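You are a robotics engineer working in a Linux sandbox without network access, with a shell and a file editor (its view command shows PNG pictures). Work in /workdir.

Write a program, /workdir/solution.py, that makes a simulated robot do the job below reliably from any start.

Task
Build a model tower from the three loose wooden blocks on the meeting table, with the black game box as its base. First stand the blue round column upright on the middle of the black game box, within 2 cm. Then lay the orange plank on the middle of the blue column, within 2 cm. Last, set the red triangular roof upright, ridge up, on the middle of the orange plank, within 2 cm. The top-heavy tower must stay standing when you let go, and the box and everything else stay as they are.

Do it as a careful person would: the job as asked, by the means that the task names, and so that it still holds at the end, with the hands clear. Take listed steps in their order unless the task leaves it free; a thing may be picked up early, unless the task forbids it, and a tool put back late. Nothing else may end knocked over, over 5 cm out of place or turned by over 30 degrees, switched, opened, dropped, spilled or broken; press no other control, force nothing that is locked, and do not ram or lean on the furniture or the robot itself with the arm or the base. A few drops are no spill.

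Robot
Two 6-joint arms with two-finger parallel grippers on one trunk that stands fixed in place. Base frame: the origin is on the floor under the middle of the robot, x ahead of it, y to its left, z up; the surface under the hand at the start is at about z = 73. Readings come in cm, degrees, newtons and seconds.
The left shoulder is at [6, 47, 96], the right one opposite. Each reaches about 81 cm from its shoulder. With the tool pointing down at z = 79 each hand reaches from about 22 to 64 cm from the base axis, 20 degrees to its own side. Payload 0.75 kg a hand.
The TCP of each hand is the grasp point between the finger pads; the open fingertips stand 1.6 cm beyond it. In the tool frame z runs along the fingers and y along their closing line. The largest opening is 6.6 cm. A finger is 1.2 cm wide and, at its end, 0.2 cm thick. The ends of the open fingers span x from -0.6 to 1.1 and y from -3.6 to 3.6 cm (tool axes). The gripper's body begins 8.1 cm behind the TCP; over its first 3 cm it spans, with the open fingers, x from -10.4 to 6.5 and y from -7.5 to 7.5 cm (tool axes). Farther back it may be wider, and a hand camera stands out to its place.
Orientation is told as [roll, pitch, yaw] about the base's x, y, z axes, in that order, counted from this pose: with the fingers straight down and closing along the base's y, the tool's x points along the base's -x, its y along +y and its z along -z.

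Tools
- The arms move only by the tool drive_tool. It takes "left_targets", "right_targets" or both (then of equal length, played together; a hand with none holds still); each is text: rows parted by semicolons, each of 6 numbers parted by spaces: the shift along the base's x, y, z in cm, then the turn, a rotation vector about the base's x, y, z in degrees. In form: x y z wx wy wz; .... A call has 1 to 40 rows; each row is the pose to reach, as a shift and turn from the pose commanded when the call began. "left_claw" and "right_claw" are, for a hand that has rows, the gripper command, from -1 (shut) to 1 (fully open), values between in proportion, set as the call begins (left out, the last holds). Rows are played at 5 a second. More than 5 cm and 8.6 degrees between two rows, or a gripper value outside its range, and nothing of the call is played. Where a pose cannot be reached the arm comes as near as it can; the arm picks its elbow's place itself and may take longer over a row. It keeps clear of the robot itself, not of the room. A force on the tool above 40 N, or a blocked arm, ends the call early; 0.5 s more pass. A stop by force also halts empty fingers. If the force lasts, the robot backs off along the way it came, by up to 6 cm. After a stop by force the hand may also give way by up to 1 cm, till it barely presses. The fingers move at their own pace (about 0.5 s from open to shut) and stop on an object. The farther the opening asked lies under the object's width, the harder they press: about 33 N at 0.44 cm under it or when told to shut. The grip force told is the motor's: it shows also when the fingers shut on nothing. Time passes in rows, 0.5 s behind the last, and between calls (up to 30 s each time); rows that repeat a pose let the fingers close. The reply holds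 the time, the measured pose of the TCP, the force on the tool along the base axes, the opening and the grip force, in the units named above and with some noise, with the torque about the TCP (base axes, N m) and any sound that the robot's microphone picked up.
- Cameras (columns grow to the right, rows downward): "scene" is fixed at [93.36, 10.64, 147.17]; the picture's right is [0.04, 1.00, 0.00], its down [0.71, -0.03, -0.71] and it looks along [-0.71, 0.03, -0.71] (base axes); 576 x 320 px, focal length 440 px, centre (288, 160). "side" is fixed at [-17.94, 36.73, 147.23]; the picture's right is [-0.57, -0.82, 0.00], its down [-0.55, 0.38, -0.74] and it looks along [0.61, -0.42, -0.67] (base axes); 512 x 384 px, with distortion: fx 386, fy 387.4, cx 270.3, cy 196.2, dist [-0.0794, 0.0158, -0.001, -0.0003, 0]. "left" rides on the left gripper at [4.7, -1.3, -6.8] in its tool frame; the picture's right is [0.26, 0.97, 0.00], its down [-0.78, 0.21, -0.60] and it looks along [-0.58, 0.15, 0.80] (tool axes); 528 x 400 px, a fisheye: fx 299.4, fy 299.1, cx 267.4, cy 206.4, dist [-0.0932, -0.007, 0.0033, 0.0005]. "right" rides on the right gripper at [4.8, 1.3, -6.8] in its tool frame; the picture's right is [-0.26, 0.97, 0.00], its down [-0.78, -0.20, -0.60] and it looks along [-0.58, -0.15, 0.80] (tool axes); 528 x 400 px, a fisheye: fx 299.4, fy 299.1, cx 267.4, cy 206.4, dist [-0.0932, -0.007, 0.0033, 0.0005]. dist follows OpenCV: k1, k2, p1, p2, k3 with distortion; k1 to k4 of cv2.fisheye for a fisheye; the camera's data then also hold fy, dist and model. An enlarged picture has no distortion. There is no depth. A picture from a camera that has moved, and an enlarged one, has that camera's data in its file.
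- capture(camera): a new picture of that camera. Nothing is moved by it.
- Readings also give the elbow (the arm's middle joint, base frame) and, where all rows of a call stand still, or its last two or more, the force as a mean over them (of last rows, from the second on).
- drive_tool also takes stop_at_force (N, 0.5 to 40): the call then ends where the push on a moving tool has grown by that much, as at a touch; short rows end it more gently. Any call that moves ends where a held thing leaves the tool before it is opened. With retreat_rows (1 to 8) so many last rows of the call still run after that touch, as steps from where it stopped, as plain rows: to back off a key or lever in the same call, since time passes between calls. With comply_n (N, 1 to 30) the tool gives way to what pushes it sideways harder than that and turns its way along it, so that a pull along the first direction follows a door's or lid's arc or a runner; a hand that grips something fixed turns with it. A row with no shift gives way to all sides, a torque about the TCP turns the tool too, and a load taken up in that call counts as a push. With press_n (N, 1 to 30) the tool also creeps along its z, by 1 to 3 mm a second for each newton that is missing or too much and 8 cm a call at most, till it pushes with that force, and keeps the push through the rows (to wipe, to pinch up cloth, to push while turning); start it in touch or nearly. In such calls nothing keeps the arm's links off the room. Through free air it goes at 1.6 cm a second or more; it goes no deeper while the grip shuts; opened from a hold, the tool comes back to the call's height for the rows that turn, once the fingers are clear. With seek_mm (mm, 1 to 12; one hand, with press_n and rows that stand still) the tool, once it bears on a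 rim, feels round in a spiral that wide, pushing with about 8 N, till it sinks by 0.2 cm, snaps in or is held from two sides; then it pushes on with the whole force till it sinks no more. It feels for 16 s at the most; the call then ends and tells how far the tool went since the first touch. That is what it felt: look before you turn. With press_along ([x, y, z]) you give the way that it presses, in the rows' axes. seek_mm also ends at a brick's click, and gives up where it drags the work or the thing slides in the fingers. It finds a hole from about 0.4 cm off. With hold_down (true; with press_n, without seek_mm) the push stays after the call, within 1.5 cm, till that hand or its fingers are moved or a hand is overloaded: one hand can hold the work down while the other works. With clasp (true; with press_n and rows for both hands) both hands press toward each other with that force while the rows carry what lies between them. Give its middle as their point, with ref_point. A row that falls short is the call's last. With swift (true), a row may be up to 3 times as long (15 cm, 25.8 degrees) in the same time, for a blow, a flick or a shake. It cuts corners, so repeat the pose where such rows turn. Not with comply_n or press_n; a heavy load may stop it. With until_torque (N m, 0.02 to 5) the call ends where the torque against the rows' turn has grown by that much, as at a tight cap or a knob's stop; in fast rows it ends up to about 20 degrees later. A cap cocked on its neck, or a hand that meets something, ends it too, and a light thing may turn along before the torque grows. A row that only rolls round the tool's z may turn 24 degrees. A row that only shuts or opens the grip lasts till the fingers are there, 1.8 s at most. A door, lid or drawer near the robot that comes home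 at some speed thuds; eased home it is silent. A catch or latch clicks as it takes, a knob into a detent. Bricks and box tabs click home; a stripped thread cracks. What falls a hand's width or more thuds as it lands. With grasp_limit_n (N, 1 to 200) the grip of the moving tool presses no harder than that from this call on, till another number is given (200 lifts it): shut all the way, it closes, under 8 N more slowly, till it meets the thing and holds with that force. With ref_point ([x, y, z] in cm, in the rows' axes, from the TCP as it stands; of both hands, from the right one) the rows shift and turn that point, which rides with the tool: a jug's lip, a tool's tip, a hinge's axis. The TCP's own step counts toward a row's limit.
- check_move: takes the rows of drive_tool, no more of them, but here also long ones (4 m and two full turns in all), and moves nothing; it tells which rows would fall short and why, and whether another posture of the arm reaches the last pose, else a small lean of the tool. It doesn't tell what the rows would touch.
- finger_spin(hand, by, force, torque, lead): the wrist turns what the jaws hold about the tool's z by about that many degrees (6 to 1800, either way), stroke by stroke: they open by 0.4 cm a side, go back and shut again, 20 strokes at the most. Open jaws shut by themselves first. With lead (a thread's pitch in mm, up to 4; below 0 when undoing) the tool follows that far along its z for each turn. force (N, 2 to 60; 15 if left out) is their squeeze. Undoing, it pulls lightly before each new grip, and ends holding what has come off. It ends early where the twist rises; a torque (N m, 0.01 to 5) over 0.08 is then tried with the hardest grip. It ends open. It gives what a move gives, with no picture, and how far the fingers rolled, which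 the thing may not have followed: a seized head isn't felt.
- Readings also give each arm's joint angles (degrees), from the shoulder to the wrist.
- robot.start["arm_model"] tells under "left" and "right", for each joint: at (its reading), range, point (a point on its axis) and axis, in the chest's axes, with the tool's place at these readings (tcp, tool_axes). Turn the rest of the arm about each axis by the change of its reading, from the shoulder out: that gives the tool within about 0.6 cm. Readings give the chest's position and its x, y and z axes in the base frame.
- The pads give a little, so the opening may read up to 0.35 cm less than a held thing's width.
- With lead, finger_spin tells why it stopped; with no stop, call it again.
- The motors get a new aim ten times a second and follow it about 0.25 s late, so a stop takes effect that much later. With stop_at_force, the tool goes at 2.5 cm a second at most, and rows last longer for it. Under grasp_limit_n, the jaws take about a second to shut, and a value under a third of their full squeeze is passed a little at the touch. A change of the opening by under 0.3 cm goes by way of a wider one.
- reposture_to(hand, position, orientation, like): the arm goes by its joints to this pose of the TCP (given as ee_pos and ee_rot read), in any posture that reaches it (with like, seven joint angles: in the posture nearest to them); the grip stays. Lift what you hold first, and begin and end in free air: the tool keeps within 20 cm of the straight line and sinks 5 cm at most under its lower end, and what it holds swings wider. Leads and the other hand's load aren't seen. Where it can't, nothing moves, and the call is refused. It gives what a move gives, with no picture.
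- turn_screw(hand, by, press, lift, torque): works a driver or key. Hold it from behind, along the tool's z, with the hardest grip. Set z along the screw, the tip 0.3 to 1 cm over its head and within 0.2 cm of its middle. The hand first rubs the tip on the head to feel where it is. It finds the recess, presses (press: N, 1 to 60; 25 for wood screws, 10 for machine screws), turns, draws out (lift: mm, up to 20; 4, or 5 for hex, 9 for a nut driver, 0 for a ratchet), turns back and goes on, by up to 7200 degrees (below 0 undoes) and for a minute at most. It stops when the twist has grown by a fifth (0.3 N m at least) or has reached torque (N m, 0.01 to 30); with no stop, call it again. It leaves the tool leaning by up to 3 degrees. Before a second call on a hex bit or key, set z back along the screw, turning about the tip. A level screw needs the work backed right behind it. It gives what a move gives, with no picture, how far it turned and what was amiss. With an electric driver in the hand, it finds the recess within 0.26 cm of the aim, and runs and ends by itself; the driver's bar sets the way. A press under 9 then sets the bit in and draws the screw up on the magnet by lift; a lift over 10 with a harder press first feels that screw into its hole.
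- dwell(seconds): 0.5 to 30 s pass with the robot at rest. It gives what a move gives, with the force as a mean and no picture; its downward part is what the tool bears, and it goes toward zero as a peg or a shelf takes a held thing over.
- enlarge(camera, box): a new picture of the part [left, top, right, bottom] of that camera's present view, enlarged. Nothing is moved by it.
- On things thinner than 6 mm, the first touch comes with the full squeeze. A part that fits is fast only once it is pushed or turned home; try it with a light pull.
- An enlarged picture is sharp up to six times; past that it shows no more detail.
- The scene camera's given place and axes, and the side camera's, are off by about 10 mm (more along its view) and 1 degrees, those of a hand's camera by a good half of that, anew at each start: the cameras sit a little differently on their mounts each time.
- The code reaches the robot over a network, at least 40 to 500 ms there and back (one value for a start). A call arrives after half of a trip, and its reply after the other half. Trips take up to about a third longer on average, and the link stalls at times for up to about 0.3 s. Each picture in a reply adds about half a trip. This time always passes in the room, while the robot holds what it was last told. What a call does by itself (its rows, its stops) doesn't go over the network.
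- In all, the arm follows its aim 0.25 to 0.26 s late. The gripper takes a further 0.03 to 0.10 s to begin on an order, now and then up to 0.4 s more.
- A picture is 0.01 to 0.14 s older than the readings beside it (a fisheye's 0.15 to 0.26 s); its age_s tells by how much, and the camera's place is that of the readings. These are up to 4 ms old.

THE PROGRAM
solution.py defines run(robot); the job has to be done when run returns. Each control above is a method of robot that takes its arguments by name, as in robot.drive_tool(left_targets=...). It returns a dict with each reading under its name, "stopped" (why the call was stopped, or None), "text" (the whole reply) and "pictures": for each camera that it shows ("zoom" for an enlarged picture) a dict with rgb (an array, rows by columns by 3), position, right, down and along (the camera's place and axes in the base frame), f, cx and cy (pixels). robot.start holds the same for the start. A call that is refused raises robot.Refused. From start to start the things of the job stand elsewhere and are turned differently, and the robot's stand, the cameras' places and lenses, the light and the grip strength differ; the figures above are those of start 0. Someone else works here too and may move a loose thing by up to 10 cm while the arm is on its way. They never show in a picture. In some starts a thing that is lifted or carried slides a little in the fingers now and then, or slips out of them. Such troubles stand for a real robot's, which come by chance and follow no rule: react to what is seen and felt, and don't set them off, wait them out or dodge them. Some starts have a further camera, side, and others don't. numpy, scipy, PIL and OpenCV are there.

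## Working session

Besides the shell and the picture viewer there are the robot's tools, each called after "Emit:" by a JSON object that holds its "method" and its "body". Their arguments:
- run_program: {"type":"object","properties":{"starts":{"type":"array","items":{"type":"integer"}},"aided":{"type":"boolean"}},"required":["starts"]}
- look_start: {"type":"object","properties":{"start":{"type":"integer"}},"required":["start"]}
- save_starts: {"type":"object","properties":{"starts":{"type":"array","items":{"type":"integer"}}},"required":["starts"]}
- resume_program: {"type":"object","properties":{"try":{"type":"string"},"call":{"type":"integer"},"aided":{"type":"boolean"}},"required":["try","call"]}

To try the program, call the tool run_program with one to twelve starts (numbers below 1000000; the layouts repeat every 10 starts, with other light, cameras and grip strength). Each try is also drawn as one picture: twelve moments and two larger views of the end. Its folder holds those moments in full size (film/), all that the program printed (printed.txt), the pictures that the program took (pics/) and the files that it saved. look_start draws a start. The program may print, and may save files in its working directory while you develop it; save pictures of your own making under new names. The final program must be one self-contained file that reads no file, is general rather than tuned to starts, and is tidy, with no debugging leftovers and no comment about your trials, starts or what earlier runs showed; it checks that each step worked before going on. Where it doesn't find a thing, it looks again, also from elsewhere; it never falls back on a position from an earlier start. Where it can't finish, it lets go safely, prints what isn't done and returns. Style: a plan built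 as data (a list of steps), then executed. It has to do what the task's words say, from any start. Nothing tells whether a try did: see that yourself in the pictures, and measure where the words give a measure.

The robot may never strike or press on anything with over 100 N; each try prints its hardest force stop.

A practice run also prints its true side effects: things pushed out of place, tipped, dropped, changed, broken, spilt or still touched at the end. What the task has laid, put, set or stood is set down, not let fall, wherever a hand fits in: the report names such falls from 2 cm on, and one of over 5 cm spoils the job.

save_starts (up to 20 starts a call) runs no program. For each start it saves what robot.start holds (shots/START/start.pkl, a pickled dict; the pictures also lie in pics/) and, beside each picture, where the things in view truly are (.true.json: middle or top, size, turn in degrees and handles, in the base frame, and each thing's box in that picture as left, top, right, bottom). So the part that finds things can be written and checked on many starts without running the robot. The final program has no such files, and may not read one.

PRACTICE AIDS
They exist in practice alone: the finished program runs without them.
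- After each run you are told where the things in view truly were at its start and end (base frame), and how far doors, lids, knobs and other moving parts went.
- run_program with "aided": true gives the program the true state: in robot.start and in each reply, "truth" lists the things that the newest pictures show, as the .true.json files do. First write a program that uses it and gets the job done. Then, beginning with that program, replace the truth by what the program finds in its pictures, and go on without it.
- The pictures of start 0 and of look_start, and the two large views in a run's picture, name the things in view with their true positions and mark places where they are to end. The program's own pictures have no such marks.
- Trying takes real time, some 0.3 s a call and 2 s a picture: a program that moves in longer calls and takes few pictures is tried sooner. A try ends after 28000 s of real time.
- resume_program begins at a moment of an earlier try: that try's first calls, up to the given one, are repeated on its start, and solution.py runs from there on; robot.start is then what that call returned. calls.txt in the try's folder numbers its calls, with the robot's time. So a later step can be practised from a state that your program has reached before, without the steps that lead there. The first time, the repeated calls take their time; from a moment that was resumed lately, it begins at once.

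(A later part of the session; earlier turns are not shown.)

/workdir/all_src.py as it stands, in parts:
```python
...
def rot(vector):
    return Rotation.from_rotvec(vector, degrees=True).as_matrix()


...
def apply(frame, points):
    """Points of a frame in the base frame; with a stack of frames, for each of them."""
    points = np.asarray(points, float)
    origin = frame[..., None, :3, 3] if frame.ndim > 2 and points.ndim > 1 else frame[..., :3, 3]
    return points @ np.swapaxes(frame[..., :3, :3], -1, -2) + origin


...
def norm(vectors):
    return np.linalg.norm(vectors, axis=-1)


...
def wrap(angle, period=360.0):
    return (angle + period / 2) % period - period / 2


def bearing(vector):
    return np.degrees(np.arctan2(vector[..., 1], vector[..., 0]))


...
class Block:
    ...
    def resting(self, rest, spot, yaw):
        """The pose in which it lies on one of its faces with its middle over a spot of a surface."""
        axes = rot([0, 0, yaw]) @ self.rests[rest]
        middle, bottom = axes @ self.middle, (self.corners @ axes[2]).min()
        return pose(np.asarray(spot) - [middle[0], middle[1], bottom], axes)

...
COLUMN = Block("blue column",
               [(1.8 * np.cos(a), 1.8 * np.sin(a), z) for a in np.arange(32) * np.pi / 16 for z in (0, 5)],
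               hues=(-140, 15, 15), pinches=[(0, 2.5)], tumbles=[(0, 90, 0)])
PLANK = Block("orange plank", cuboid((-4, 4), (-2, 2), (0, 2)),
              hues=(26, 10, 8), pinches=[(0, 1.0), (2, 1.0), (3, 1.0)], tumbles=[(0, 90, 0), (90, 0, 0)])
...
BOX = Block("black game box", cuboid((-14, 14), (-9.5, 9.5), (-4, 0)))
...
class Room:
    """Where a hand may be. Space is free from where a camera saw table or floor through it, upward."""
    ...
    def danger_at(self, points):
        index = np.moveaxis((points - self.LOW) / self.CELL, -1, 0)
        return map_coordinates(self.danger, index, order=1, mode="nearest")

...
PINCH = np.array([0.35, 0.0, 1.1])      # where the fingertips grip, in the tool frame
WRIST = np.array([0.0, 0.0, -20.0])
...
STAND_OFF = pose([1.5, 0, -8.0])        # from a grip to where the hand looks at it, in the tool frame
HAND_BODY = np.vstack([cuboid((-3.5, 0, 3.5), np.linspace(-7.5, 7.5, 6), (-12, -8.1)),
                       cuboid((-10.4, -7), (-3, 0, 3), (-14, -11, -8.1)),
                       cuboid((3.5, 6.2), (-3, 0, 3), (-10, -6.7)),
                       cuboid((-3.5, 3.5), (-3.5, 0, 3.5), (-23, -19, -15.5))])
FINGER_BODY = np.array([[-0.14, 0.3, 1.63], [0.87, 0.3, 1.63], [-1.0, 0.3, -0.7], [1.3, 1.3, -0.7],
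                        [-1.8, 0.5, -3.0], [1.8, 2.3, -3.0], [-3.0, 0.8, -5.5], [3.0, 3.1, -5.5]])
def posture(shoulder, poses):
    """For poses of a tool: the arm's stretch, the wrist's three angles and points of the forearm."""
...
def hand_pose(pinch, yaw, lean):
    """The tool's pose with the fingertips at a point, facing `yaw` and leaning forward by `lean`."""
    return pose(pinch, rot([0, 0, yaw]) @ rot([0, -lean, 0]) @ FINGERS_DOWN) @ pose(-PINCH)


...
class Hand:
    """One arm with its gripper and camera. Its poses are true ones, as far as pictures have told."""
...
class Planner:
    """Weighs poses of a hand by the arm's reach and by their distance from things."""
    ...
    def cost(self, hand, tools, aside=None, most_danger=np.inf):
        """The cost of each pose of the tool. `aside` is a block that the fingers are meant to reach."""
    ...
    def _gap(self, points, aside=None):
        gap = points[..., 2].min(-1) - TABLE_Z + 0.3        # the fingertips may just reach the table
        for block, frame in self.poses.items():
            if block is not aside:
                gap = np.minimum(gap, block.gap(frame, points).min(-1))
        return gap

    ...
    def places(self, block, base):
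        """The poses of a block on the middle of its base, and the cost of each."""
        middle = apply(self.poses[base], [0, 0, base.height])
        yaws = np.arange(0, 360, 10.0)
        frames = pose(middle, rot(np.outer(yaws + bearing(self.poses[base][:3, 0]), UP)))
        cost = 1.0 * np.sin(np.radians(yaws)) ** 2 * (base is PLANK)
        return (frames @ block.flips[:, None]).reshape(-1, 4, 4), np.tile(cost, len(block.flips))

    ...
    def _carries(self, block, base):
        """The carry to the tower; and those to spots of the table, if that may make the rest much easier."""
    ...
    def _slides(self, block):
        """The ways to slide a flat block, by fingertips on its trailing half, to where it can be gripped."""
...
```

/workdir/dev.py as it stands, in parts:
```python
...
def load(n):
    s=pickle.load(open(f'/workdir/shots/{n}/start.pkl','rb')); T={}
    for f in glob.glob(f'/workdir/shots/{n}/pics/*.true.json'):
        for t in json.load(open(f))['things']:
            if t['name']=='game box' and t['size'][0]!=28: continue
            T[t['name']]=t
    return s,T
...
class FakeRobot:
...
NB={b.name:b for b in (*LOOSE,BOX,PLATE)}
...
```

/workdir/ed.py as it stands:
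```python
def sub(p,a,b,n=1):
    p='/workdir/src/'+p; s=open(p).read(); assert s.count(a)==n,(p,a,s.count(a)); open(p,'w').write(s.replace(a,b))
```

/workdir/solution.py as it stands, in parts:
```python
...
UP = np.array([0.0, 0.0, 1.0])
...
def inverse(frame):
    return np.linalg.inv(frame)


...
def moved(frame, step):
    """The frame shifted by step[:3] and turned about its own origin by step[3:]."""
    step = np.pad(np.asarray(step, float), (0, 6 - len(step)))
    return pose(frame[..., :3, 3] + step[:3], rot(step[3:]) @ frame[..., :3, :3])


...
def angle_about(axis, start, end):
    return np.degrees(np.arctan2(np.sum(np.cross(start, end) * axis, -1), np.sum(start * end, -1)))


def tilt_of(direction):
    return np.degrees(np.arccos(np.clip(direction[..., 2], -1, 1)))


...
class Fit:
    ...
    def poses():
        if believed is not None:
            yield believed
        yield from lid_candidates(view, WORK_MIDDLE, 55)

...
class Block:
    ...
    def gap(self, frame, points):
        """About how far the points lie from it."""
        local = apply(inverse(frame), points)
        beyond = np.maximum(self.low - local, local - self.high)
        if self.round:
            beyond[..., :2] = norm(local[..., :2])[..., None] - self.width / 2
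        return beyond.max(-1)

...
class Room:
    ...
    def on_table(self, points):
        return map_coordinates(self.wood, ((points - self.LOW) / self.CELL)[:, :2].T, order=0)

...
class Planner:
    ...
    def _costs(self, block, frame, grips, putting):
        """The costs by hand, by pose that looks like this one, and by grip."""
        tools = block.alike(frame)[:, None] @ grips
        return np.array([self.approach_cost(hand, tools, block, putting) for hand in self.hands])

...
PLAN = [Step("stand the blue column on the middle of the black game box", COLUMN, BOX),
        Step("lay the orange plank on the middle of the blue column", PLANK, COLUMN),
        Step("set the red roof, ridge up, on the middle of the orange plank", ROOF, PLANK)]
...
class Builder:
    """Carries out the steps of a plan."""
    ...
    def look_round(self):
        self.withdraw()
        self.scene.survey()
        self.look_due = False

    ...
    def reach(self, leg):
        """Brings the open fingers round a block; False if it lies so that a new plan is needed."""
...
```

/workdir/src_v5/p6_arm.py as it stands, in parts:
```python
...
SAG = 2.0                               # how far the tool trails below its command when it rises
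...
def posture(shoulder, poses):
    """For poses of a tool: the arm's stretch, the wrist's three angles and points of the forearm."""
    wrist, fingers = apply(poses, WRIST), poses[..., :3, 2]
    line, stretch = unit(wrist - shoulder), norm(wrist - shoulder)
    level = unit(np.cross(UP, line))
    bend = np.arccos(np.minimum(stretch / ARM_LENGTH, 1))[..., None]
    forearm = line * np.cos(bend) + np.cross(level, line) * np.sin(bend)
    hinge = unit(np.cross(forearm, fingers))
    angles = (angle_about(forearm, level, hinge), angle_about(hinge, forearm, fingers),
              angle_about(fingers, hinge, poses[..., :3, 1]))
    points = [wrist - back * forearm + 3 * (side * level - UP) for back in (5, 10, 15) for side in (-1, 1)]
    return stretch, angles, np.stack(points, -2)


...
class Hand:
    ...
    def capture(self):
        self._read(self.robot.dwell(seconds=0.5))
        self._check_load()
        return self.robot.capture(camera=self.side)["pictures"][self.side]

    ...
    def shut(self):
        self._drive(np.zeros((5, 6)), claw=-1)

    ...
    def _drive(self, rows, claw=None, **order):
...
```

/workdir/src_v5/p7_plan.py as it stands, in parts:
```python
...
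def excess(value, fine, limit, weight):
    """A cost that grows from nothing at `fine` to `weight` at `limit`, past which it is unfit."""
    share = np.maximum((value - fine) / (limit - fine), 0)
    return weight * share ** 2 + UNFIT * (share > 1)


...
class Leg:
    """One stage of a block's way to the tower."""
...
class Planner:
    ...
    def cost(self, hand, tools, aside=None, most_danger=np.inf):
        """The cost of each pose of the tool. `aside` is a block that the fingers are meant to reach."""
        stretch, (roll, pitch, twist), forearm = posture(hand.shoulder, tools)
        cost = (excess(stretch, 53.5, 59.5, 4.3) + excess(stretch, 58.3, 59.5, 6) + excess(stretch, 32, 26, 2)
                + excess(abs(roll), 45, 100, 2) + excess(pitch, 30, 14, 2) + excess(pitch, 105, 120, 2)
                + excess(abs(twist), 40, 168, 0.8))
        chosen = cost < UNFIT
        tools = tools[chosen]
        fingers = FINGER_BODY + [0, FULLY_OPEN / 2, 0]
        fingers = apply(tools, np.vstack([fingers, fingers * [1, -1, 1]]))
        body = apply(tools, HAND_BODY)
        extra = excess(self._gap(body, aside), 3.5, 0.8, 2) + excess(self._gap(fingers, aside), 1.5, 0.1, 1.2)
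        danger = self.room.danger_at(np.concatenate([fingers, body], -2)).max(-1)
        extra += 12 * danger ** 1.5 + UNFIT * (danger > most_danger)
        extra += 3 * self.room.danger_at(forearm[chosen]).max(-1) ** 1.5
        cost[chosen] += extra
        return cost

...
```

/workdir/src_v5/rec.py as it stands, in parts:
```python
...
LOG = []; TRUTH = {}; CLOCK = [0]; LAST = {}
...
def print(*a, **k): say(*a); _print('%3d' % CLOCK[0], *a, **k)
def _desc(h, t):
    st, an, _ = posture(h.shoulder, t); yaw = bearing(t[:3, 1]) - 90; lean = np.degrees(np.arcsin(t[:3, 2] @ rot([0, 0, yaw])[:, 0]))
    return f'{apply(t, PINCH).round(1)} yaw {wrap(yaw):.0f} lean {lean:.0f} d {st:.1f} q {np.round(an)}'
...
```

View /workdir/view/a.png

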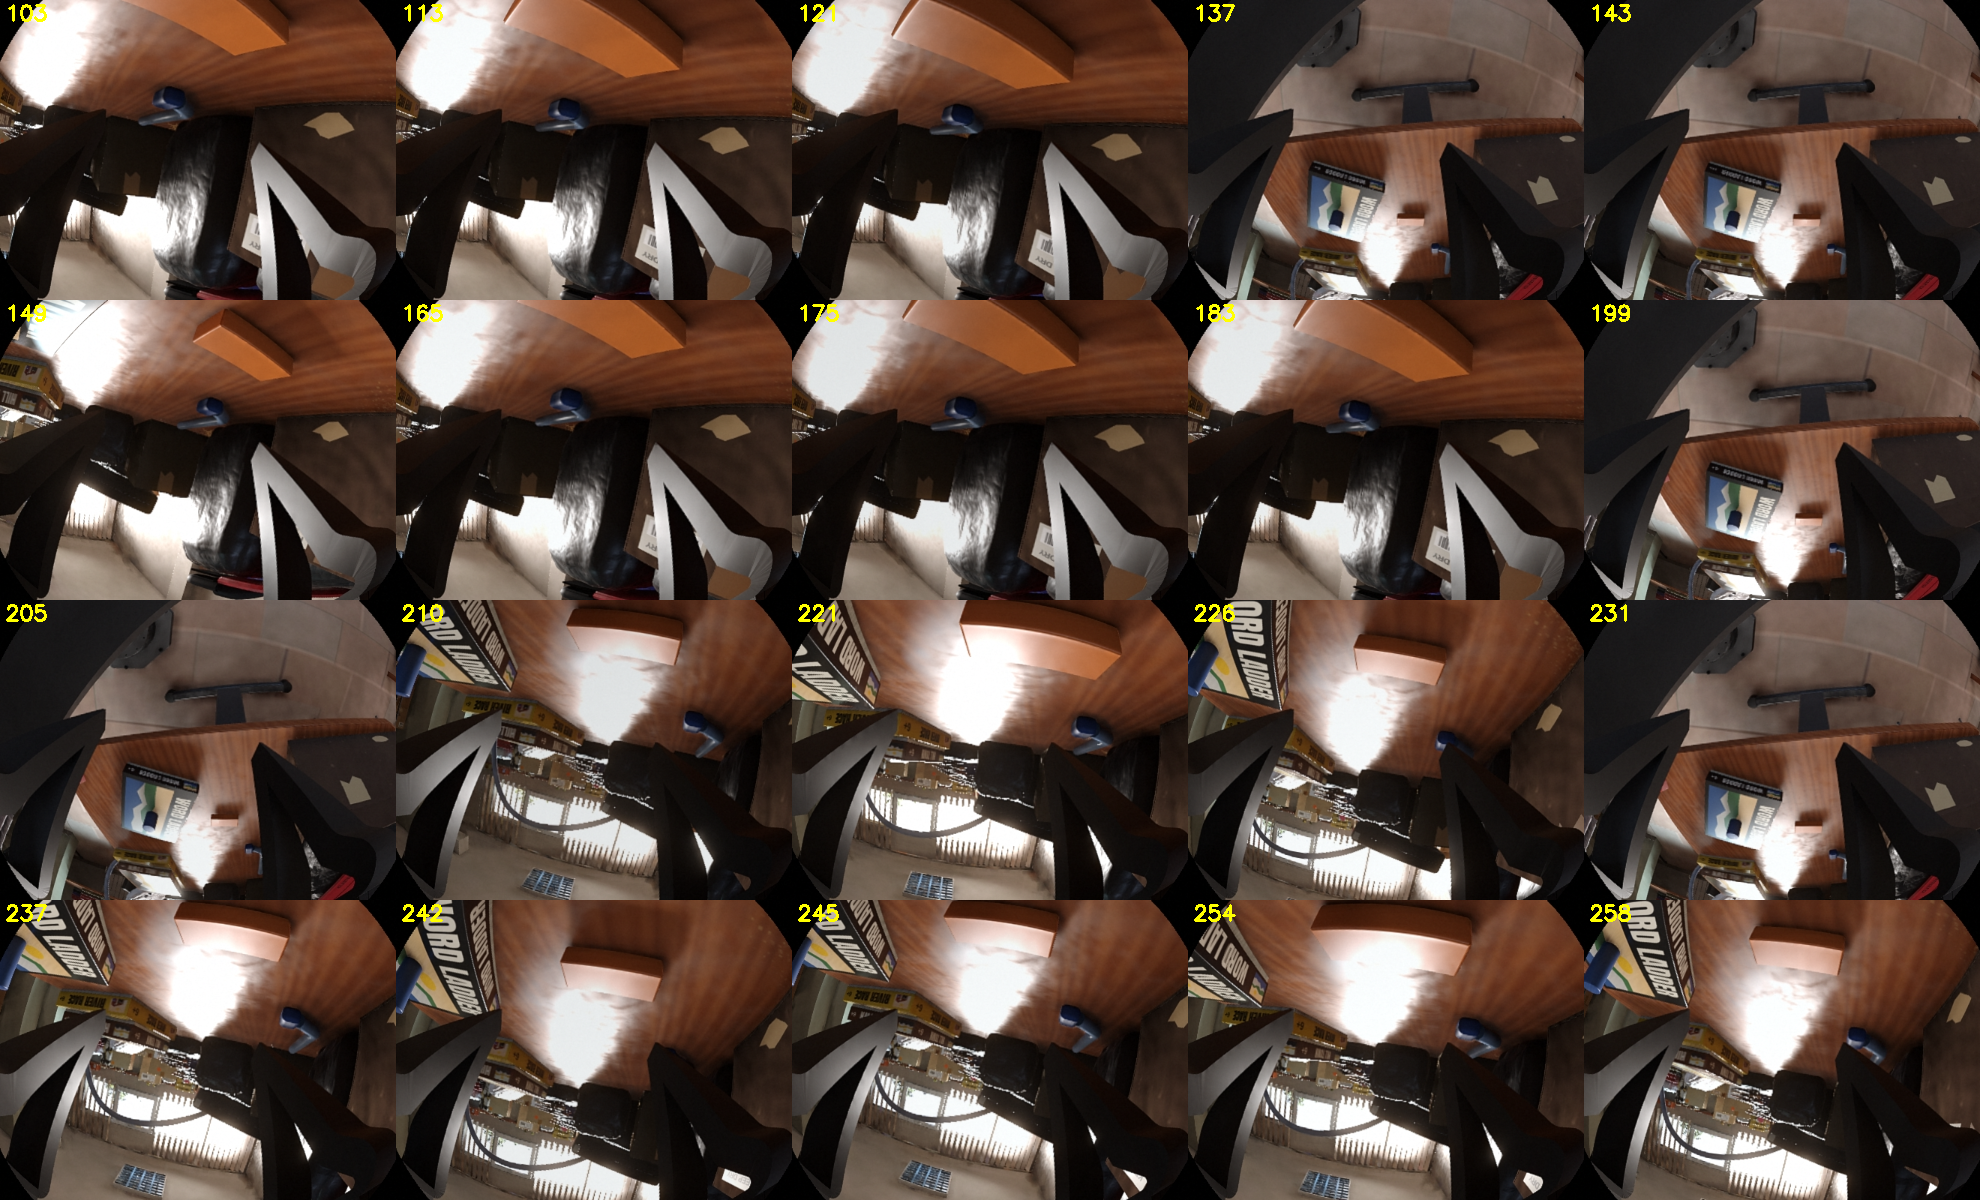

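Emit:
{"method": "save_starts", "body": {"starts": [106]}}

```text
shots/106: start.pkl, pics/000_scene.true.json, pics/000_right.true.json, pics/000_left.true.json, pics/000_side.true.json
```

```bash
cd /workdir && cat t_start.py; ls runs; for d in runs/009* runs/011* runs/012*; do echo == $d; grep -h -E "SLIDE|wiped|survey|trouble" $d/printed.txt $d/dbg.txt 2>/dev/null | cut -c1-230; done
```

```text
from dev import *
out={}
for n in map(int,sys.argv[1:]):
    s,T=load(n); t=time.time(); b=Builder(FakeRobot(s),PLAN); P=b.poses; R=b.scene.room
    msg=f'{n} lid {step_between(true_lid(T),P[BOX])[[0,1,5]]}' if 'game box' in T else ''
    for k,bl in BL.items():
        f=P.get(bl); msg+=f' | {k[4:]} '+('NONE' if f is None else '?' if k not in T else f'{step_between(true_block(T[k]),f)[:2]} {tilt_of(f[:3,2]):.0f}')
    print(msg,'| cams',{k:round(float(np.trace(d[:3,:3])**.5),2) for k,(c,d) in b.scene.cameras.items()},'rolls',np.array([h.errors.values[5] for h in b.hands]),round(time.time()-t),flush=True)
    out[n]=(R.free,R.taken,R.wood,R.danger,{k.name:p for k,p in P.items()})
pickle.dump(out,open(f'rooms{sys.argv[1]}.pkl','wb'))
002_start0
003_start5
005_start0
006_start0
006_start1
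007_start2
007_start3
007_start4
007_start5
008_start6
008_start7
008_start8
008_start9
009_start10
009_start15
010_start40
010_start41
010_start42
010_start43
010_start44
010_start45
010_start46
010_start47
010_start48
010_start49
011_start56
011_start58
012_start53
012_start56
013_start45
013_start46
013_start47
013_start60
013_start61
013_start62
013_start63
013_start64
013_start68
013_start69
014_start12
014_start21
014_start25
014_start60
014_start69
014_start73
014_start74
014_start76
014_start77
014_start78
015_start100
015_start101
015_start102
015_start103
015_start104
015_start105
015_start106
015_start107
015_start108
015_start109
016_start106
== runs/009_start10
  0 survey {'me box': ([44.4, 0.7, 77.0], 139, 0), 'd roof': ([26.0, -13.1, 73.0], 42, 0), ' plank': ([49.5, 18.1, 73.0], 46, 0), 'column': ([42.4, 24.3, 73.0], 0, 0)} cpu 28
  0 mess trouble neither hand can get at the red roof and take it to its place
  8 survey {'me box': ([44.4, 0.7, 77.0], 139, 0), 'd roof': ([26.0, -13.1, 73.0], 42, 0), ' plank': ([49.5, 18.1, 73.0], 46, 0), 'column': ([42.4, 24.3, 73.0], 0, 0)} cpu 31
  8 mess trouble neither hand can get at the red roof and take it to its place
 14 survey {'me box': ([44.4, 0.7, 77.0], 139, 0), 'd roof': ([26.0, -13.1, 73.0], 42, 0), ' plank': ([49.5, 18.1, 73.0], 46, 0), 'column': ([42.4, 24.3, 73.0], 0, 0)} cpu 33
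 14 mess trouble neither hand can get at the red roof and take it to its place
 20 survey {'me box': ([44.4, 0.7, 77.0], 139, 0), 'd roof': ([26.0, -13.1, 73.0], 42, 0), ' plank': ([49.5, 18.1, 73.0], 46, 0), 'column': ([42.4, 24.3, 73.0], 0, 0)} cpu 35
131 survey {'me box': ([44.4, 0.7, 77.0], 139, 0), 'd roof': ([26.0, -13.1, 73.0], 42, 0), 'column': ([48.2, 37.5, 74.8], -88, 90)} cpu 56
189 survey {'me box': ([44.4, 0.7, 77.0], 139, 0), 'd roof': ([26.0, -13.1, 73.0], 42, 0), 'column': ([44.3, 0.7, 77.0], 59, 0)} cpu 71
197 survey {'me box': ([44.4, 0.7, 77.0], 139, 0), 'd roof': ([26.0, -13.1, 73.0], 42, 0), 'column': ([44.3, 0.7, 77.0], 59, 0)} cpu 84
205 survey {'me box': ([44.4, 0.7, 77.0], 139, 0), 'd roof': ([26.0, -13.1, 73.0], 42, 0), 'column': ([44.3, 0.7, 77.0], 59, 0)} cpu 106
213 survey {'me box': ([44.4, 0.7, 77.0], 139, 0), 'd roof': ([26.0, -13.1, 73.0], 42, 0), 'column': ([44.3, 0.7, 77.0], 59, 0)} cpu 121
221 survey {'me box': ([44.4, 0.7, 77.0], 139, 0), 'd roof': ([26.0, -13.1, 73.0], 42, 0), ' plank': ([75.7, -36.0, 73.0], 71, 0), 'column': ([44.3, 0.7, 77.0], 59, 0)} cpu 144
232 survey {'me box': ([44.4, 0.7, 77.0], 139, 0), 'd roof': ([26.0, -13.1, 73.0], 42, 0), ' plank': ([64.1, 13.0, 77.0], 6, 90), 'column': ([44.3, 0.7, 77.0], 59, 0)} cpu 163
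330 survey {'me box': ([44.4, 0.7, 77.0], 139, 0), 'column': ([44.3, 0.7, 77.0], 59, 0), ' plank': ([44.3, 0.6, 82.0], -103, 0), 'd roof': ([44.2, 0.6, 84.0], -102, 0)} cpu 172
== runs/009_start15
  0 survey {'me box': ([36.4, 6.8, 77.0], 128, 0), 'd roof': ([25.9, -17.1, 73.0], 46, 0), ' plank': ([55.2, 19.0, 73.0], 46, 0), 'column': ([42.3, 23.1, 73.0], 0, 0)} cpu 28
  0 mess trouble neither hand can get at the red roof and take it to its place
  8 survey {'me box': ([36.4, 6.8, 77.0], 128, 0), 'd roof': ([25.9, -17.1, 73.0], 46, 0), ' plank': ([55.2, 19.0, 73.0], 46, 0), 'column': ([42.3, 23.1, 73.0], 0, 0)} cpu 31
  8 mess trouble neither hand can get at the red roof and take it to its place
 14 survey {'me box': ([36.4, 6.8, 77.0], 128, 0), 'd roof': ([25.9, -17.1, 73.0], 46, 0), ' plank': ([55.2, 19.0, 73.0], 46, 0), 'column': ([42.3, 23.1, 73.0], 0, 0)} cpu 33
 14 mess trouble neither hand can get at the red roof and take it to its place
 20 survey {'me box': ([36.4, 6.8, 77.0], 128, 0), 'd roof': ([25.9, -17.1, 73.0], 46, 0), ' plank': ([55.2, 19.0, 73.0], 46, 0), 'column': ([42.3, 23.1, 73.0], 0, 0)} cpu 35
 36 mess trouble the orange plank is not where it was seen
 43 survey {'me box': ([36.4, 6.8, 77.0], 128, 0), 'd roof': ([25.9, -17.1, 73.0], 46, 0), ' plank': ([61.7, 24.7, 73.0], 45, 0), 'column': ([42.3, 23.1, 73.0], 0, 0)} cpu 54
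109 mess trouble there is no place to put the blue column down
142 survey {'me box': ([36.4, 6.8, 77.0], 128, 0), 'd roof': ([25.9, -17.1, 73.0], 46, 0), ' plank': ([58.6, 25.6, 77.0], 44, 90), 'column': ([38.7, 32.4, 73.0], -70, 0)} cpu 61
193 survey {'me box': ([36.4, 6.8, 77.0], 128, 0), 'd roof': ([25.9, -17.1, 73.0], 46, 0), ' plank': ([58.6, 25.6, 77.0], 44, 90), 'column': ([51.6, 30.5, 74.8], 32, 90)} cpu 69
348 survey {'me box': ([36.4, 6.8, 77.0], 128, 0), 'column': ([36.4, 6.8, 77.0], 38, 0), ' plank': ([36.5, 6.7, 82.0], -132, 0), 'd roof': ([36.6, 6.5, 84.0], -132, 0)} cpu 80
== runs/011_start56
  0 survey {'me box': ([51.2, -3.6, 77.0], -55, 0), 'd roof': ([28.6, -17.9, 73.0], 46, 0), ' plank': ([62.9, 18.2, 73.0], 43, 0), 'column': ([49.7, 21.9, 73.0], 0, 0)} cpu 25
 30    wiped [-5.1   2.09  0.  ] [59.05 20.5  73.9 ] clock: 71.3 left_ee_pos: [59.16, 20.69, 74.42] left_ee_rot: [-0.4, -23.8, -12.3] left_ft_force: [18.3, -7.8, 4.5] left_wrist_torque: [0.15, 0.31, 0.12] left_grip_width: 0.0 left
 39 survey {'me box': ([51.2, -3.6, 77.0], -55, 0), 'd roof': ([28.6, -17.9, 73.0], 46, 0), ' plank': ([62.8, 18.2, 73.0], 46, 0), 'column': ([49.7, 21.9, 73.0], 0, 0)} cpu 41
 39 trouble the orange plank did not slide along
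 45 survey {'me box': ([51.2, -3.6, 77.0], -55, 0), 'd roof': ([28.6, -17.9, 73.0], 46, 0), ' plank': ([62.8, 18.2, 73.0], 46, 0), 'column': ([49.7, 21.9, 73.0], 0, 0)} cpu 43
 76    wiped [-4.73  2.23  0.  ] [58.81 20.44 74.59] clock: 155.1 left_ee_pos: [59.12, 20.64, 75.1] left_ee_rot: [-0.7, -24.0, -24.8] left_ft_force: [2.6, 0.2, 5.5] left_wrist_torque: [0.26, 0.32, -0.07] left_grip_width: 0.0 left_
 85 survey {'me box': ([51.2, -3.6, 77.0], -55, 0), 'd roof': ([28.6, -17.9, 73.0], 46, 0), ' plank': ([62.1, 18.7, 73.0], 46, 0), 'column': ([49.7, 21.9, 73.0], 0, 0)} cpu 59
 85 trouble the orange plank did not slide along
 91 survey {'me box': ([51.2, -3.6, 77.0], -55, 0), 'd roof': ([28.6, -17.9, 73.0], 46, 0), ' plank': ([62.1, 18.7, 73.0], 46, 0), 'column': ([49.7, 21.9, 73.0], 0, 0)} cpu 61
122    wiped [-5.4   1.51  0.  ] [58.18 21.12 73.89] clock: 238.2 left_ee_pos: [58.62, 21.44, 74.37] left_ee_rot: [-1.0, -23.3, -25.2] left_ft_force: [11.0, -3.3, 6.7] left_wrist_torque: [0.21, 0.39, -0.01] left_grip_width: 0.0 le
131 survey {'me box': ([51.2, -3.6, 77.0], -55, 0), 'd roof': ([28.6, -17.9, 73.0], 46, 0), ' plank': ([62.8, 19.3, 73.0], 48, 0), 'column': ([49.7, 21.9, 73.0], 0, 0)} cpu 77
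131 trouble the orange plank did not slide along
== runs/011_start58
  0 survey {'me box': ([44.8, -15.0, 77.0], 73, 0), 'd roof': ([21.8, -21.2, 73.0], 178, 0), ' plank': ([66.6, -14.9, 73.0], 1, 0), 'column': ([44.7, 5.6, 73.0], 0, 0)} cpu 25
 34    wiped [ -0.39 -10.32  -0.  ] [ 67.46 -22.75  75.48] clock: 73.8 left_ee_pos: [25.25, 36.83, 104.93] left_ee_rot: [-2.8, -3.6, -55.0] left_ft_force: [2.9, -1.6, -1.2] left_wrist_torque: [0.05, -0.05, 0.01] left_grip_width: 6
 35 trouble the right arm fell short of its path
 43 survey {'me box': ([44.8, -15.0, 77.0], 73, 0), 'd roof': ([21.8, -21.2, 73.0], 178, 0), ' plank': ([66.1, -25.0, 73.0], 51, 0), 'column': ([44.7, 5.6, 73.0], 0, 0)} cpu 42
 69    wiped [-8.79 -5.18  0.  ] [ 58.44 -29.38  75.88] clock: 143.2 left_ee_pos: [25.19, 36.85, 105.04] left_ee_rot: [-2.7, -3.8, -55.0] left_ft_force: [0.0, -1.2, -0.3] left_wrist_torque: [-0.04, 0.01, 0.01] left_grip_width: 6.5
 78 survey {'me box': ([44.8, -15.0, 77.0], 73, 0), 'd roof': ([21.8, -21.2, 73.0], 178, 0), ' plank': ([57.5, -30.0, 73.0], 51, 0), 'column': ([44.7, 5.6, 73.0], 0, 0)} cpu 56
104    wiped [ 2.69 -4.42  0.  ] [ 59.65 -33.82  75.92] clock: 207.9 left_ee_pos: [25.18, 36.85, 105.06] left_ee_rot: [-2.7, -3.9, -55.0] left_ft_force: [-0.9, -0.1, -0.5] left_wrist_torque: [0.01, -0.04, 0.04] left_grip_width: 6.
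113 survey {'me box': ([44.8, -15.0, 77.0], 73, 0), 'd roof': ([21.8, -21.2, 73.0], 178, 0), ' plank': ([60.0, -34.3, 73.0], 51, 0), 'column': ([44.7, 5.6, 73.0], 0, 0)} cpu 59
== runs/012_start53
  0 survey {'me box': ([51.5, 0.1, 77.0], -30, 0), 'd roof': ([25.2, -10.6, 73.0], 45, 0), ' plank': ([60.1, 18.7, 73.0], 45, 0), 'column': ([43.8, 33.7, 73.0], 0, 0)} cpu 25
  0 SLIDE 4.790488432239811 [50.11 18.73] [60.6 18.3 77.5] yaw -0 lean 25 d 54.2 q [ 19.  44. -43.]
 22    wiped [-9.82  0.52 -0.  ] [49.79 18.73 79.92] [51.58, 17.83, 76.97] [18.2, -10.3, 10.1]
 30 survey {'me box': ([51.5, 0.1, 77.0], -30, 0), 'd roof': ([25.2, -10.6, 73.0], 45, 0), ' plank': ([50.1, 18.7, 73.0], 45, 0), 'column': ([43.8, 33.7, 73.0], 0, 0)} cpu 28
 30 SLIDE 4.699345738138172 [52.61 23.06] [50.3 18.6 77.5] yaw -15 lean -0 d 53.0 q [  0.  64. -18.]
 53    wiped [2.38 3.81 0.  ] [51.83 23.18 80.41] [52.72, 21.95, 76.54] [-17.8, 6.0, 10.0]
 61 survey {'me box': ([51.5, 0.1, 77.0], -30, 0), 'd roof': ([25.2, -10.6, 73.0], 45, 0), ' plank': ([52.6, 23.1, 73.0], 45, 0), 'column': ([43.8, 33.7, 73.0], 0, 0)} cpu 31
 61 SLIDE 4.692960724878328 [48.28 20.56] [52.8 22.9 77.5] yaw -15 lean -0 d 53.0 q [  0.  64. -12.]
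 90    wiped [-3.62 -2.45  0.  ] [48.1  20.68 80.34] [50.36, 20.6, 76.56] [20.4, -4.8, 12.6]
 98 survey {'me box': ([51.5, 0.1, 77.0], -30, 0), 'd roof': ([25.2, -10.6, 73.0], 45, 0), ' plank': ([48.3, 20.6, 73.0], 45, 0), 'column': ([43.8, 33.7, 73.0], 0, 0)} cpu 35
== runs/012_start56
  0 survey {'me box': ([51.2, -3.6, 77.0], -55, 0), 'd roof': ([28.6, -17.9, 73.0], 46, 0), ' plank': ([62.9, 18.2, 73.0], 43, 0), 'column': ([49.7, 21.9, 73.0], 0, 0)} cpu 25
  0 SLIDE 6.879841225455197 [58.58 20.72] [63.5 17.6 77.5] yaw -17 lean 25 d 56.2 q [  7.  44. -16.]
 21 trouble the orange plank is not where it was seen
 28 survey {'me box': ([51.2, -3.6, 77.0], -55, 0), 'd roof': ([28.6, -17.9, 73.0], 46, 0), ' plank': ([59.5, 26.3, 73.0], 48, 0), 'column': ([49.7, 21.9, 73.0], 0, 0)} cpu 42
 28 SLIDE 6.9813014427498565 [57.02 21.95] [59.4 26.4 77.5] yaw 33 lean 25 d 52.7 q [ 28.  52. -78.]
 53    wiped [-3.18 -4.76 -0.  ] [56.41 22.41 79.91] [57.62, 22.12, 76.22] [1.7, -1.4, 6.4]
 61 survey {'me box': ([51.2, -3.6, 77.0], -55, 0), 'd roof': ([28.6, -17.9, 73.0], 46, 0), ' plank': ([59.2, 25.9, 73.0], 49, 0), 'column': ([49.7, 21.9, 73.0], 0, 0)} cpu 58
 61 trouble the orange plank did not slide along
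 67 survey {'me box': ([51.2, -3.6, 77.0], -55, 0), 'd roof': ([28.6, -17.9, 73.0], 46, 0), ' plank': ([59.2, 25.9, 73.0], 49, 0), 'column': ([49.7, 21.9, 73.0], 0, 0)} cpu 59
 67 SLIDE 6.86598004303681 [50.52 30.85] [58.3 23.5 77.5] yaw 19 lean 25 d 51.4 q [ 27.  45. -66.]
 92    wiped [-9.08  4.35 -0.  ] [49.55 28.8  80.68] [51.36, 28.22, 76.7] [14.9, -7.9, 10.3]
100 survey {'me box': ([51.2, -3.6, 77.0], -55, 0), 'd roof': ([28.6, -17.9, 73.0], 46, 0), ' plank': ([51.7, 29.0, 73.0], 45, 0), 'column': ([49.7, 21.9, 73.0], 0, 0)} cpu 76
```

```bash
cd /workdir && export OMP_NUM_THREADS=1 && cp rooms0.pkl rooms_new0.pkl && python t_start.py 106 && cat > t_sl.py <<'EOF'
from dev import *
import glob
rooms={}
for f in sorted(glob.glob('rooms[0-9]*.pkl')): rooms.update(pickle.load(open(f,'rb')))
def desc(h,t):
    st,an,_=posture(h.shoulder,t); yaw=bearing(t[:3,1])-90; lean=np.degrees(np.arcsin(t[:3,2]@rot([0,0,yaw])[:,0]))
    w=apply(t,WRIST)-h.shoulder; j2=78.7-np.degrees(np.arcsin(w[2]/norm(w))+np.arccos(min(1,norm(w)/60.6)))
    return f'{apply(t,PINCH)} yaw {wrap(yaw):.0f} lean {lean:.0f} d {st:.1f} j2 {j2:.0f} q {np.round(an)}'
def setup(n):
    s,T=load(n); R=Room(); R.free,R.taken,R.wood,R.danger,P=rooms[n]; P={NB[k]:v for k,v in P.items()}
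    hands=[Hand(FakeRobot(s),h) for h in('left','right')]
    for h in hands: h.reading=hand_pose([25,38*h.sign,101],-55*h.sign,0)
    return Planner(hands,P,R),P
if __name__=='__main__':
    pl,P=setup(106); P[COLUMN]=pl.places(COLUMN,BOX)[0][0]; P[PLANK]=PLANK.resting(0,[67.9,9.4,73],55)
    print(P[BOX][:3,3]); h=pl.hands[0]
    for l in sorted(pl._carries(PLANK,COLUMN),key=lambda l:l.cost)[:2]: print('carry',l.cost,desc(l.hand,P[PLANK]@l.grip))
    for l in sorted(pl._slides(PLANK),key=lambda l:l.cost)[:8]: print('slide %.1f'%l.cost,(l.spot-P[PLANK])[:2,3],desc(l.hand,P[PLANK]@l.grip))
    for yaw in (0,-10,-20,-30,-40):
        for lean in (40,47,53):
            t=hand_pose([67.9,9.4,77.5],yaw,lean)[None]
            fingers=apply(t,FINGER_BODY); body=apply(t,HAND_BODY)
            print(desc(h,t[0]),'cost',pl.cost(h,t,PLANK),pl.cost(h,t@STAND_OFF,PLANK),'gap',pl._gap(body,PLANK),'danger',pl.room.danger_at(body).max().round(2),pl.room.danger_at(posture(h.shoulder,t)[2]).max().round(2))
EOF
python t_sl.py
```

```text
106 lid [ 0.35 -0.25  0.15] | column [ 0.53 -0.22] 0 | plank [ 0.53 -0.39] 0 | roof [ 0.18 -0.34] 0 | cams {'scene': 0.83, 'side': 1.01} rolls [-0.18  0.04] 30
[52.15 -4.05 77.  ]
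carry 300.1190601121372 [67.9   9.4  74.17] yaw 55 lean -30 d 102.0 j2 102 q [-171.  142. -163.]
slide 232.2 [-4.33 -2.5 ] [68.21  9.18 77.5 ] yaw -50 lean 53 d 57.6 j2 66 q [-52.  25.  64.]
slide 233.6 [-2.5  -4.33] [67.84  9.44 77.5 ] yaw -50 lean 53 d 57.1 j2 65 q [-54.  24.  67.]
slide 253.5 [-5.  0.] [68.5   8.98 77.5 ] yaw -50 lean 53 d 57.9 j2 67 q [-50.  25.  62.]
slide 269.1 [0. 5.] [67.    7.22 77.5 ] yaw -50 lean 53 d 57.4 j2 65 q [-51.  23.  62.]
slide 272.0 [ 0. -5.] [66.16  7.81 77.5 ] yaw -50 lean 53 d 56.4 j2 63 q [-57.  21.  68.]
slide 308.9 [2.5  4.33] [67.96  9.36 77.5 ] yaw -5 lean 53 d 58.3 j2 68 q [ 54.  33. -71.]
slide 308.9 [5.   8.66] [67.96  9.36 77.5 ] yaw -5 lean 53 d 58.3 j2 68 q [ 54.  33. -71.]
slide 349.7 [4.33 2.5 ] [67.59  9.62 77.5 ] yaw -20 lean 53 d 56.1 j2 62 q [ 50.  15. -58.]
[67.9  9.4 77.5] yaw 0 lean 40 d 61.5 j2 81 q [ 28.  58. -46.] cost [249.95] [1.24] gap [2.71] danger 0.0 0.0
[67.9  9.4 77.5] yaw 0 lean 47 d 60.1 j2 75 q [ 39.  46. -58.] cost [218.47] [0.29] gap [1.54] danger 0.0 0.0
[67.9  9.4 77.5] yaw 0 lean 53 d 59.1 j2 71 q [ 53.  40. -73.] cost [7.79] [0.46] gap [1.33] danger 0.0 0.0
[67.9  9.4 77.5] yaw -10 lean 40 d 60.3 j2 75 q [ 22.  47. -36.] cost [221.59] [0.18] gap [2.71] danger 0.0 0.0
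[67.9  9.4 77.5] yaw -10 lean 47 d 58.7 j2 68 q [ 37.  33. -51.] cost [4.29] [0.13] gap [2.04] danger 0.0 0.0
[67.9  9.4 77.5] yaw -10 lean 53 d 57.5 j2 66 q [ 54.  27. -69.] cost [2.71] [0.98] gap [2.] danger 0.0 0.0
[67.9  9.4 77.5] yaw -20 lean 40 d 59.5 j2 70 q [ 14.  39. -22.] cost [10.13] [0.04] gap [3.09] danger 0.0 0.0
[67.9  9.4 77.5] yaw -20 lean 47 d 57.7 j2 65 q [ 26.  25. -33.] cost [2.45] [1.39] gap [2.98] danger 0.0 0.0
[67.9  9.4 77.5] yaw -20 lean 53 d 56.5 j2 63 q [ 47.  16. -55.] cost [2.88] [103.62] gap [2.51] danger 0.0 0.0
[67.9  9.4 77.5] yaw -30 lean 40 d 59.2 j2 68 q [ 2. 36. -3.] cost [7.01] [0.26] gap [4.25] danger 0.0 0.0
[67.9  9.4 77.5] yaw -30 lean 47 d 57.4 j2 64 q [ 3. 20. -4.] cost [2.51] [103.16] gap [3.79] danger 0.0 0.0
[67.9  9.4 77.5] yaw -30 lean 53 d 56.1 j2 62 q [ 8.  9. -9.] cost [104.18] [212.76] gap [2.99] danger 0.0 0.0
[67.9  9.4 77.5] yaw -40 lean 40 d 59.4 j2 69 q [-11.  37.  17.] cost [8.74] [0.1] gap [5.24] danger 0.0 0.0
[67.9  9.4 77.5] yaw -40 lean 47 d 57.6 j2 64 q [-21.  23.  27.] cost [2.38] [1.92] gap [4.47] danger 0.0 0.0
[67.9  9.4 77.5] yaw -40 lean 53 d 56.3 j2 63 q [-42.  14.  48.] cost [103.05] [104.76] gap [3.52] danger 0.0 0.0
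```

```bash
cd /workdir && cat > /tmp/e.py <<'EOF'
from ed import sub
sub('p6_arm.py', '''    """For poses of a tool: the arm's stretch, the wrist's three angles and points of the forearm."""''',
 '''    """For poses of a tool: the arm's stretch, its angles and points of the forearm.

    The angles are the wrist's three, and the upper arm's over the level.
    """''')
sub('p6_arm.py', '''              angle_about(fingers, hinge, poses[..., :3, 1]))''',
 '''              angle_about(fingers, hinge, poses[..., :3, 1]), 90 - tilt_of(line) + np.degrees(bend[..., 0]))''')
sub('p7_plan.py', '''        stretch, (roll, pitch, twist), forearm = posture(hand.shoulder, tools)''',
 '''        stretch, (roll, pitch, twist, lift), forearm = posture(hand.shoulder, tools)''')
sub('p7_plan.py', '''                + excess(abs(twist), 40, 168, 0.8))''',
 '''                + excess(abs(twist), 40, 168, 0.8) + excess(lift, 15, 9.2, 5))''')
EOF
PYTHONPATH=. python /tmp/e.py && cat > src/exp_slide.py <<'EOF'

# ================================================================ practice: drags of the plank, from a resumed moment
class Resumed:
    def __init__(s, r):
        s._r = r; s.Refused = r.Refused
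        pics = {c: r.capture(camera=c)['pictures'][c] for c in ('scene', 'side', 'left', 'right')}
        s.start = {**r.dwell(seconds=0.5), 'pictures': pics}
    def __getattr__(s, k): return getattr(s._r, k)
def truth(robot):
    t = [t for t in robot.capture(camera='scene')['truth'] if t['name'] == 'toy plank']
    return t and (t[0]['centre'], t[0]['yaw'])
def force(robot):
    b = Builder(Resumed(robot), PLAN); h = b.hands[0]
    for hand in b.hands: hand.parked = True
    for yaw, lean, along, press, shift in TRIALS:
        try:
            b.look_round(); f = b.poses[PLANK]
            tool = hand_pose(apply(f, [along, 0, 4.5]), yaw, lean)
            print('TRIAL', yaw, lean, along, press, _desc(h, tool), truth(robot))
            leg = Leg('slide', h, PLANK, inverse(f) @ tool, None, 0)
            if not b.reach(leg): print('no reach'); continue
            h.shut()
            h._drive(np.zeros((12, 6)), press_n=press, press_along=[0, 0, -1]); r = LOG[-1][3]
            print('  down', apply(h.pose, PINCH), r['left_ft_force'], r['left_joint angles'], r['stopped'], 'short' in r['text'])
            h._drive(np.outer(np.clip(np.arange(-1, 25) / 24, 0, 1), np.r_[shift, 0, 0, 0, 0]), press_n=press, press_along=[0, 0, -1]); r = LOG[-1][3]
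            print('  wiped', apply(h.pose, PINCH), r['left_ft_force'], r['left_joint angles'], r['stopped'], 'short' in r['text'], truth(robot))
            robot.capture(camera='left')
            h._drive(np.outer(range(2, 9, 2), np.r_[UP, 0, 0, 0])); h.lead[2] = SAG
        except Trouble as t: print('trouble', t)
_run = force
EOF
./mk.sh && cat src/exp_slide.py >> solution.py && echo "TRIALS=[(-40,46,0,5,(-2.6,1.5)),(-20,40,0,5,(-2.6,1.5)),(-30,25,0,5,(-2.6,1.5))]" >> solution.py
```

```text
1858 solution.py
```

Emit:
{"method": "resume_program", "body": {"try": "015_start106", "call": 68, "aided": true}}

```text
start 106: the program ran to its end; ended at 300 s after 110 calls; force stops 0; side effects: none; picture: runs/018_start106/film.png
truly, at the start (base frame, cm): toy column middle [50.3, 21.8, 75.5], turned 86.0 degrees; game box middle [51.8, -3.8, 75.0], turned -56.0 degrees; toy plank middle [63.6, 18.2, 74.0], turned -135.0 degrees; toy roof middle [29.0, -17.8, 74.7], turned -135.0 degrees; torn carton front flap middle [61.8, 54.5, 96.6], turned to 100.0 degrees (shut 0.0, open 130.0)
truly, at the end (base frame, cm): toy column middle [51.7, -3.9, 79.5], turned 2.0 degrees; game box middle [51.8, -3.8, 75.0], turned -56.0 degrees; toy plank middle [66.4, 10.3, 75.0], turned -121.0 degrees; toy roof middle [29.0, -17.8, 74.7], turned -135.0 degrees; torn carton middle [79.8, 44.9, 83.0], turned -118.0 degrees; snorkel middle [101.7, 2.6, 74.2], turned 152.0 degrees; bag of wetsuits middle [79.8, 44.9, 91.3], turned -118.0 degrees; swim fin middle [91.9, 31.8, 108.4], turned -52.0 degrees
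truly, parts that move: torn carton front flap turns from 0 (shut) to 130 (open) degrees: 100 at the start, 100 to 100 on the way, 100 at the end
 12 TRIAL -40 46 0 5 [68.   9.4 77.5] yaw -40 lean 46 d 57.9 q [-19.  25.  25.  14.] ([67.9, 9.4, 74.0], -125.0)
 35   down [68.95  9.77 75.87] [5.3, -2.7, 6.1] [28.9, 70.0, 0.0, 40.4, 14.6, 26.1, -15.4] None True
 37   wiped [69.    9.75 75.86] [4.3, -3.2, 6.7] [28.9, 69.9, 0.0, 40.7, 15.0, 25.4, -15.7] None True ([67.9, 9.4, 74.0], -125.0)
 48 TRIAL -20 40 0 5 [68.8  9.4 77.5] yaw -20 lean 40 d 60.3 q [ 12.  43. -19.   4.] ([67.9, 9.4, 74.0], -125.0)
 87   down [68.2  10.42 77.53] [5.0, -2.6, 4.8] [32.8, 70.2, 0.0, 33.2, -13.2, 40.3, 23.5] None True
 89   wiped [65.95 11.91 74.41] [2.5, -0.7, 2.5] [32.8, 64.3, 0.0, 52.1, -19.4, 27.1, 30.5] None False ([66.4, 10.3, 75.0], -121.0)
100 TRIAL -30 25 0 5 [69.6  8.6 75. ] yaw -30 lean 25 d 65.7 q [ 1. 63. -1. -2.] ([66.4, 10.3, 75.0], -121.0)
110 trouble the left arm does not follow
```

```bash
cd /workdir && cp /tmp/final_v5.py solution.py && export OMP_NUM_THREADS=1 && cat > t_mc2.py <<'EOF'
from t_sl import *
from scipy.ndimage import binary_fill_holes, binary_closing
def cases(n,N=60):
    rng=np.random.default_rng(n); pl,P=setup(n); pl.room.wood=binary_fill_holes(pl.room.wood|binary_closing(pl.room.wood,iterations=3))
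    P[COLUMN]=pl.places(COLUMN,BOX)[0][0]; f0=P[PLANK]
    for k in range(N):
        r,a=rng.uniform(5,10),rng.uniform(0,6.283); f=moved(f0,[r*np.cos(a),r*np.sin(a),0,0,0,rng.uniform(-12,12)])
        if any(o.gap(g,apply(f,PLANK.cores)).min()<0.7 for o,g in P.items() if o is not PLANK): continue
        if not pl.room.on_table(f[None,:3,3])[0]: continue
        P[PLANK]=f; yield pl,P,f
def where(pl,P,f):
    h=min(pl.hands,key=lambda h:norm(f[:3,3]-h.shoulder)); d=(f[:3,3]-h.shoulder)[:2]
    return f'({f[0,3]:.0f},{f[1,3]:.0f}) d{norm(d):.1f} a{wrap(bearing(f[:3,0])-bearing(d),180):.0f} g{BOX.gap(P[BOX],apply(f,PLANK.cores)).min():.1f}'
if __name__=='__main__':
  for n in map(int,sys.argv[1:]):
    bad=[]; cs=[]
    for pl,P,f in cases(n):
        grips,gc=pl.grips(PLANK); c=(pl._costs(PLANK,f,grips,False)+gc).min(); cs.append(c)
        if c>=12: bad.append(f'   {where(pl,P,f)} take {c:.0f}')
    print(n,f'{len(bad)}/{len(cs)}',*sorted(bad),sep='\n' if bad else ' ',flush=True)
EOF
(python t_mc2.py 0 1 2 3 4 > /tmp/m0.txt & python t_mc2.py 5 6 7 8 9 > /tmp/m1.txt; wait); cat /tmp/m0.txt /tmp/m1.txt
```

```text
0 0/39
1
1/50
   (50,10) d57.7 a86 g1.4 take 106
2
9/56
   (59,10) d65.0 a87 g7.9 take 14
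   (60,9) d66.2 a85 g8.4 take 120
   (61,11) d65.5 a88 g9.6 take 119
   (61,7) d68.4 a-89 g7.2 take 116
   (61,8) d67.5 a76 g8.7 take 113
   (61,9) d66.4 a90 g8.6 take 138
   (61,9) d66.6 a89 g8.4 take 129
   (63,12) d66.7 a83 g12.1 take 121
   (64,16) d65.8 a84 g16.0 take 115
3
7/49
   (60,13) d64.0 a88 g2.2 take 14
   (63,11) d67.4 a76 g1.9 take 113
   (63,11) d67.9 a72 g1.5 take 115
   (63,14) d65.7 a80 g3.6 take 13
   (65,11) d69.2 a83 g2.5 take 300
   (66,13) d69.0 a66 g4.6 take 116
   (68,21) d67.7 a74 g12.6 take 12
4 0/60
5 0/59
6
23/56
   (63,13) d66.8 a82 g5.0 take 119
   (65,10) d69.1 a69 g5.1 take 113
   (65,12) d69.0 a82 g6.0 take 300
   (65,9) d70.4 a77 g4.2 take 300
   (66,12) d69.0 a83 g6.7 take 300
   (67,10) d70.9 a86 g6.1 take 300
   (67,10) d71.3 a83 g6.5 take 300
   (67,14) d69.6 a82 g8.6 take 300
   (67,14) d69.7 a79 g9.3 take 300
   (68,14) d70.6 a64 g9.9 take 115
   (69,17) d69.5 a76 g12.3 take 300
   (69,17) d70.4 a81 g12.2 take 300
   (69,20) d68.8 a75 g14.0 take 121
   (69,9) d73.3 a63 g8.2 take 300
   (70,16) d70.7 a66 g12.5 take 117
   (70,16) d70.9 a62 g13.0 take 115
   (71,12) d73.8 a78 g10.9 take 300
   (71,18) d71.2 a71 g14.0 take 300
   (71,22) d69.5 a67 g16.4 take 14
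   (72,21) d71.4 a58 g17.4 take 114
   (73,20) d71.8 a58 g17.4 take 116
   (73,22) d71.4 a58 g18.1 take 113
   (73,22) d71.5 a65 g18.1 take 120
7 0/56
8
33/54
   (62,-10) d67.3 a-43 g0.7 take 13
   (63,-7) d69.9 a-40 g1.2 take 110
   (64,-10) d68.7 a-40 g2.5 take 14
   (64,-5) d71.0 a-40 g1.0 take 110
   (65,-9) d70.1 a-26 g2.8 take 106
   (66,-5) d73.0 a-30 g3.0 take 110
   (66,-8) d71.6 a-34 g3.6 take 109
   (67,-7) d73.0 a-38 g5.1 take 111
   (67,-8) d72.3 a-31 g4.5 take 109
   (68,-7) d74.1 a-41 g5.9 take 112
   (69,-10) d73.0 a-33 g7.6 take 109
   (69,-7) d74.1 a-41 g6.3 take 112
   (69,-9) d73.5 a-23 g7.1 take 108
   (70,-6) d75.9 a-34 g6.8 take 118
   (70,-8) d74.5 a-23 g7.6 take 110
   (71,-6) d76.6 a-44 g7.9 take 133
   (71,-9) d75.4 a-32 g8.9 take 117
   (71,-9) d75.4 a-36 g9.2 take 116
   (72,-11) d75.6 a-31 g11.0 take 118
   (72,-14) d74.0 a-34 g11.8 take 111
   (73,-10) d76.3 a-37 g10.9 take 121
   (73,-12) d75.2 a-30 g11.7 take 113
   (73,-14) d74.5 a-36 g12.4 take 113
   (73,-8) d77.3 a-37 g10.6 take 133
   (74,-10) d77.1 a-27 g12.1 take 123
   (74,-10) d77.4 a-38 g12.3 take 137
   (74,-14) d75.7 a-21 g13.4 take 115
   (74,-15) d74.6 a-29 g13.4 take 111
   (74,-16) d74.8 a-18 g14.2 take 50
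   (74,-8) d78.6 a-33 g11.9 take 300
   (75,-17) d74.8 a-20 g15.1 take 110
   (75,-18) d74.6 a-17 g15.5 take 50
   (76,-16) d76.6 a-28 g15.9 take 124
9 0/46
```

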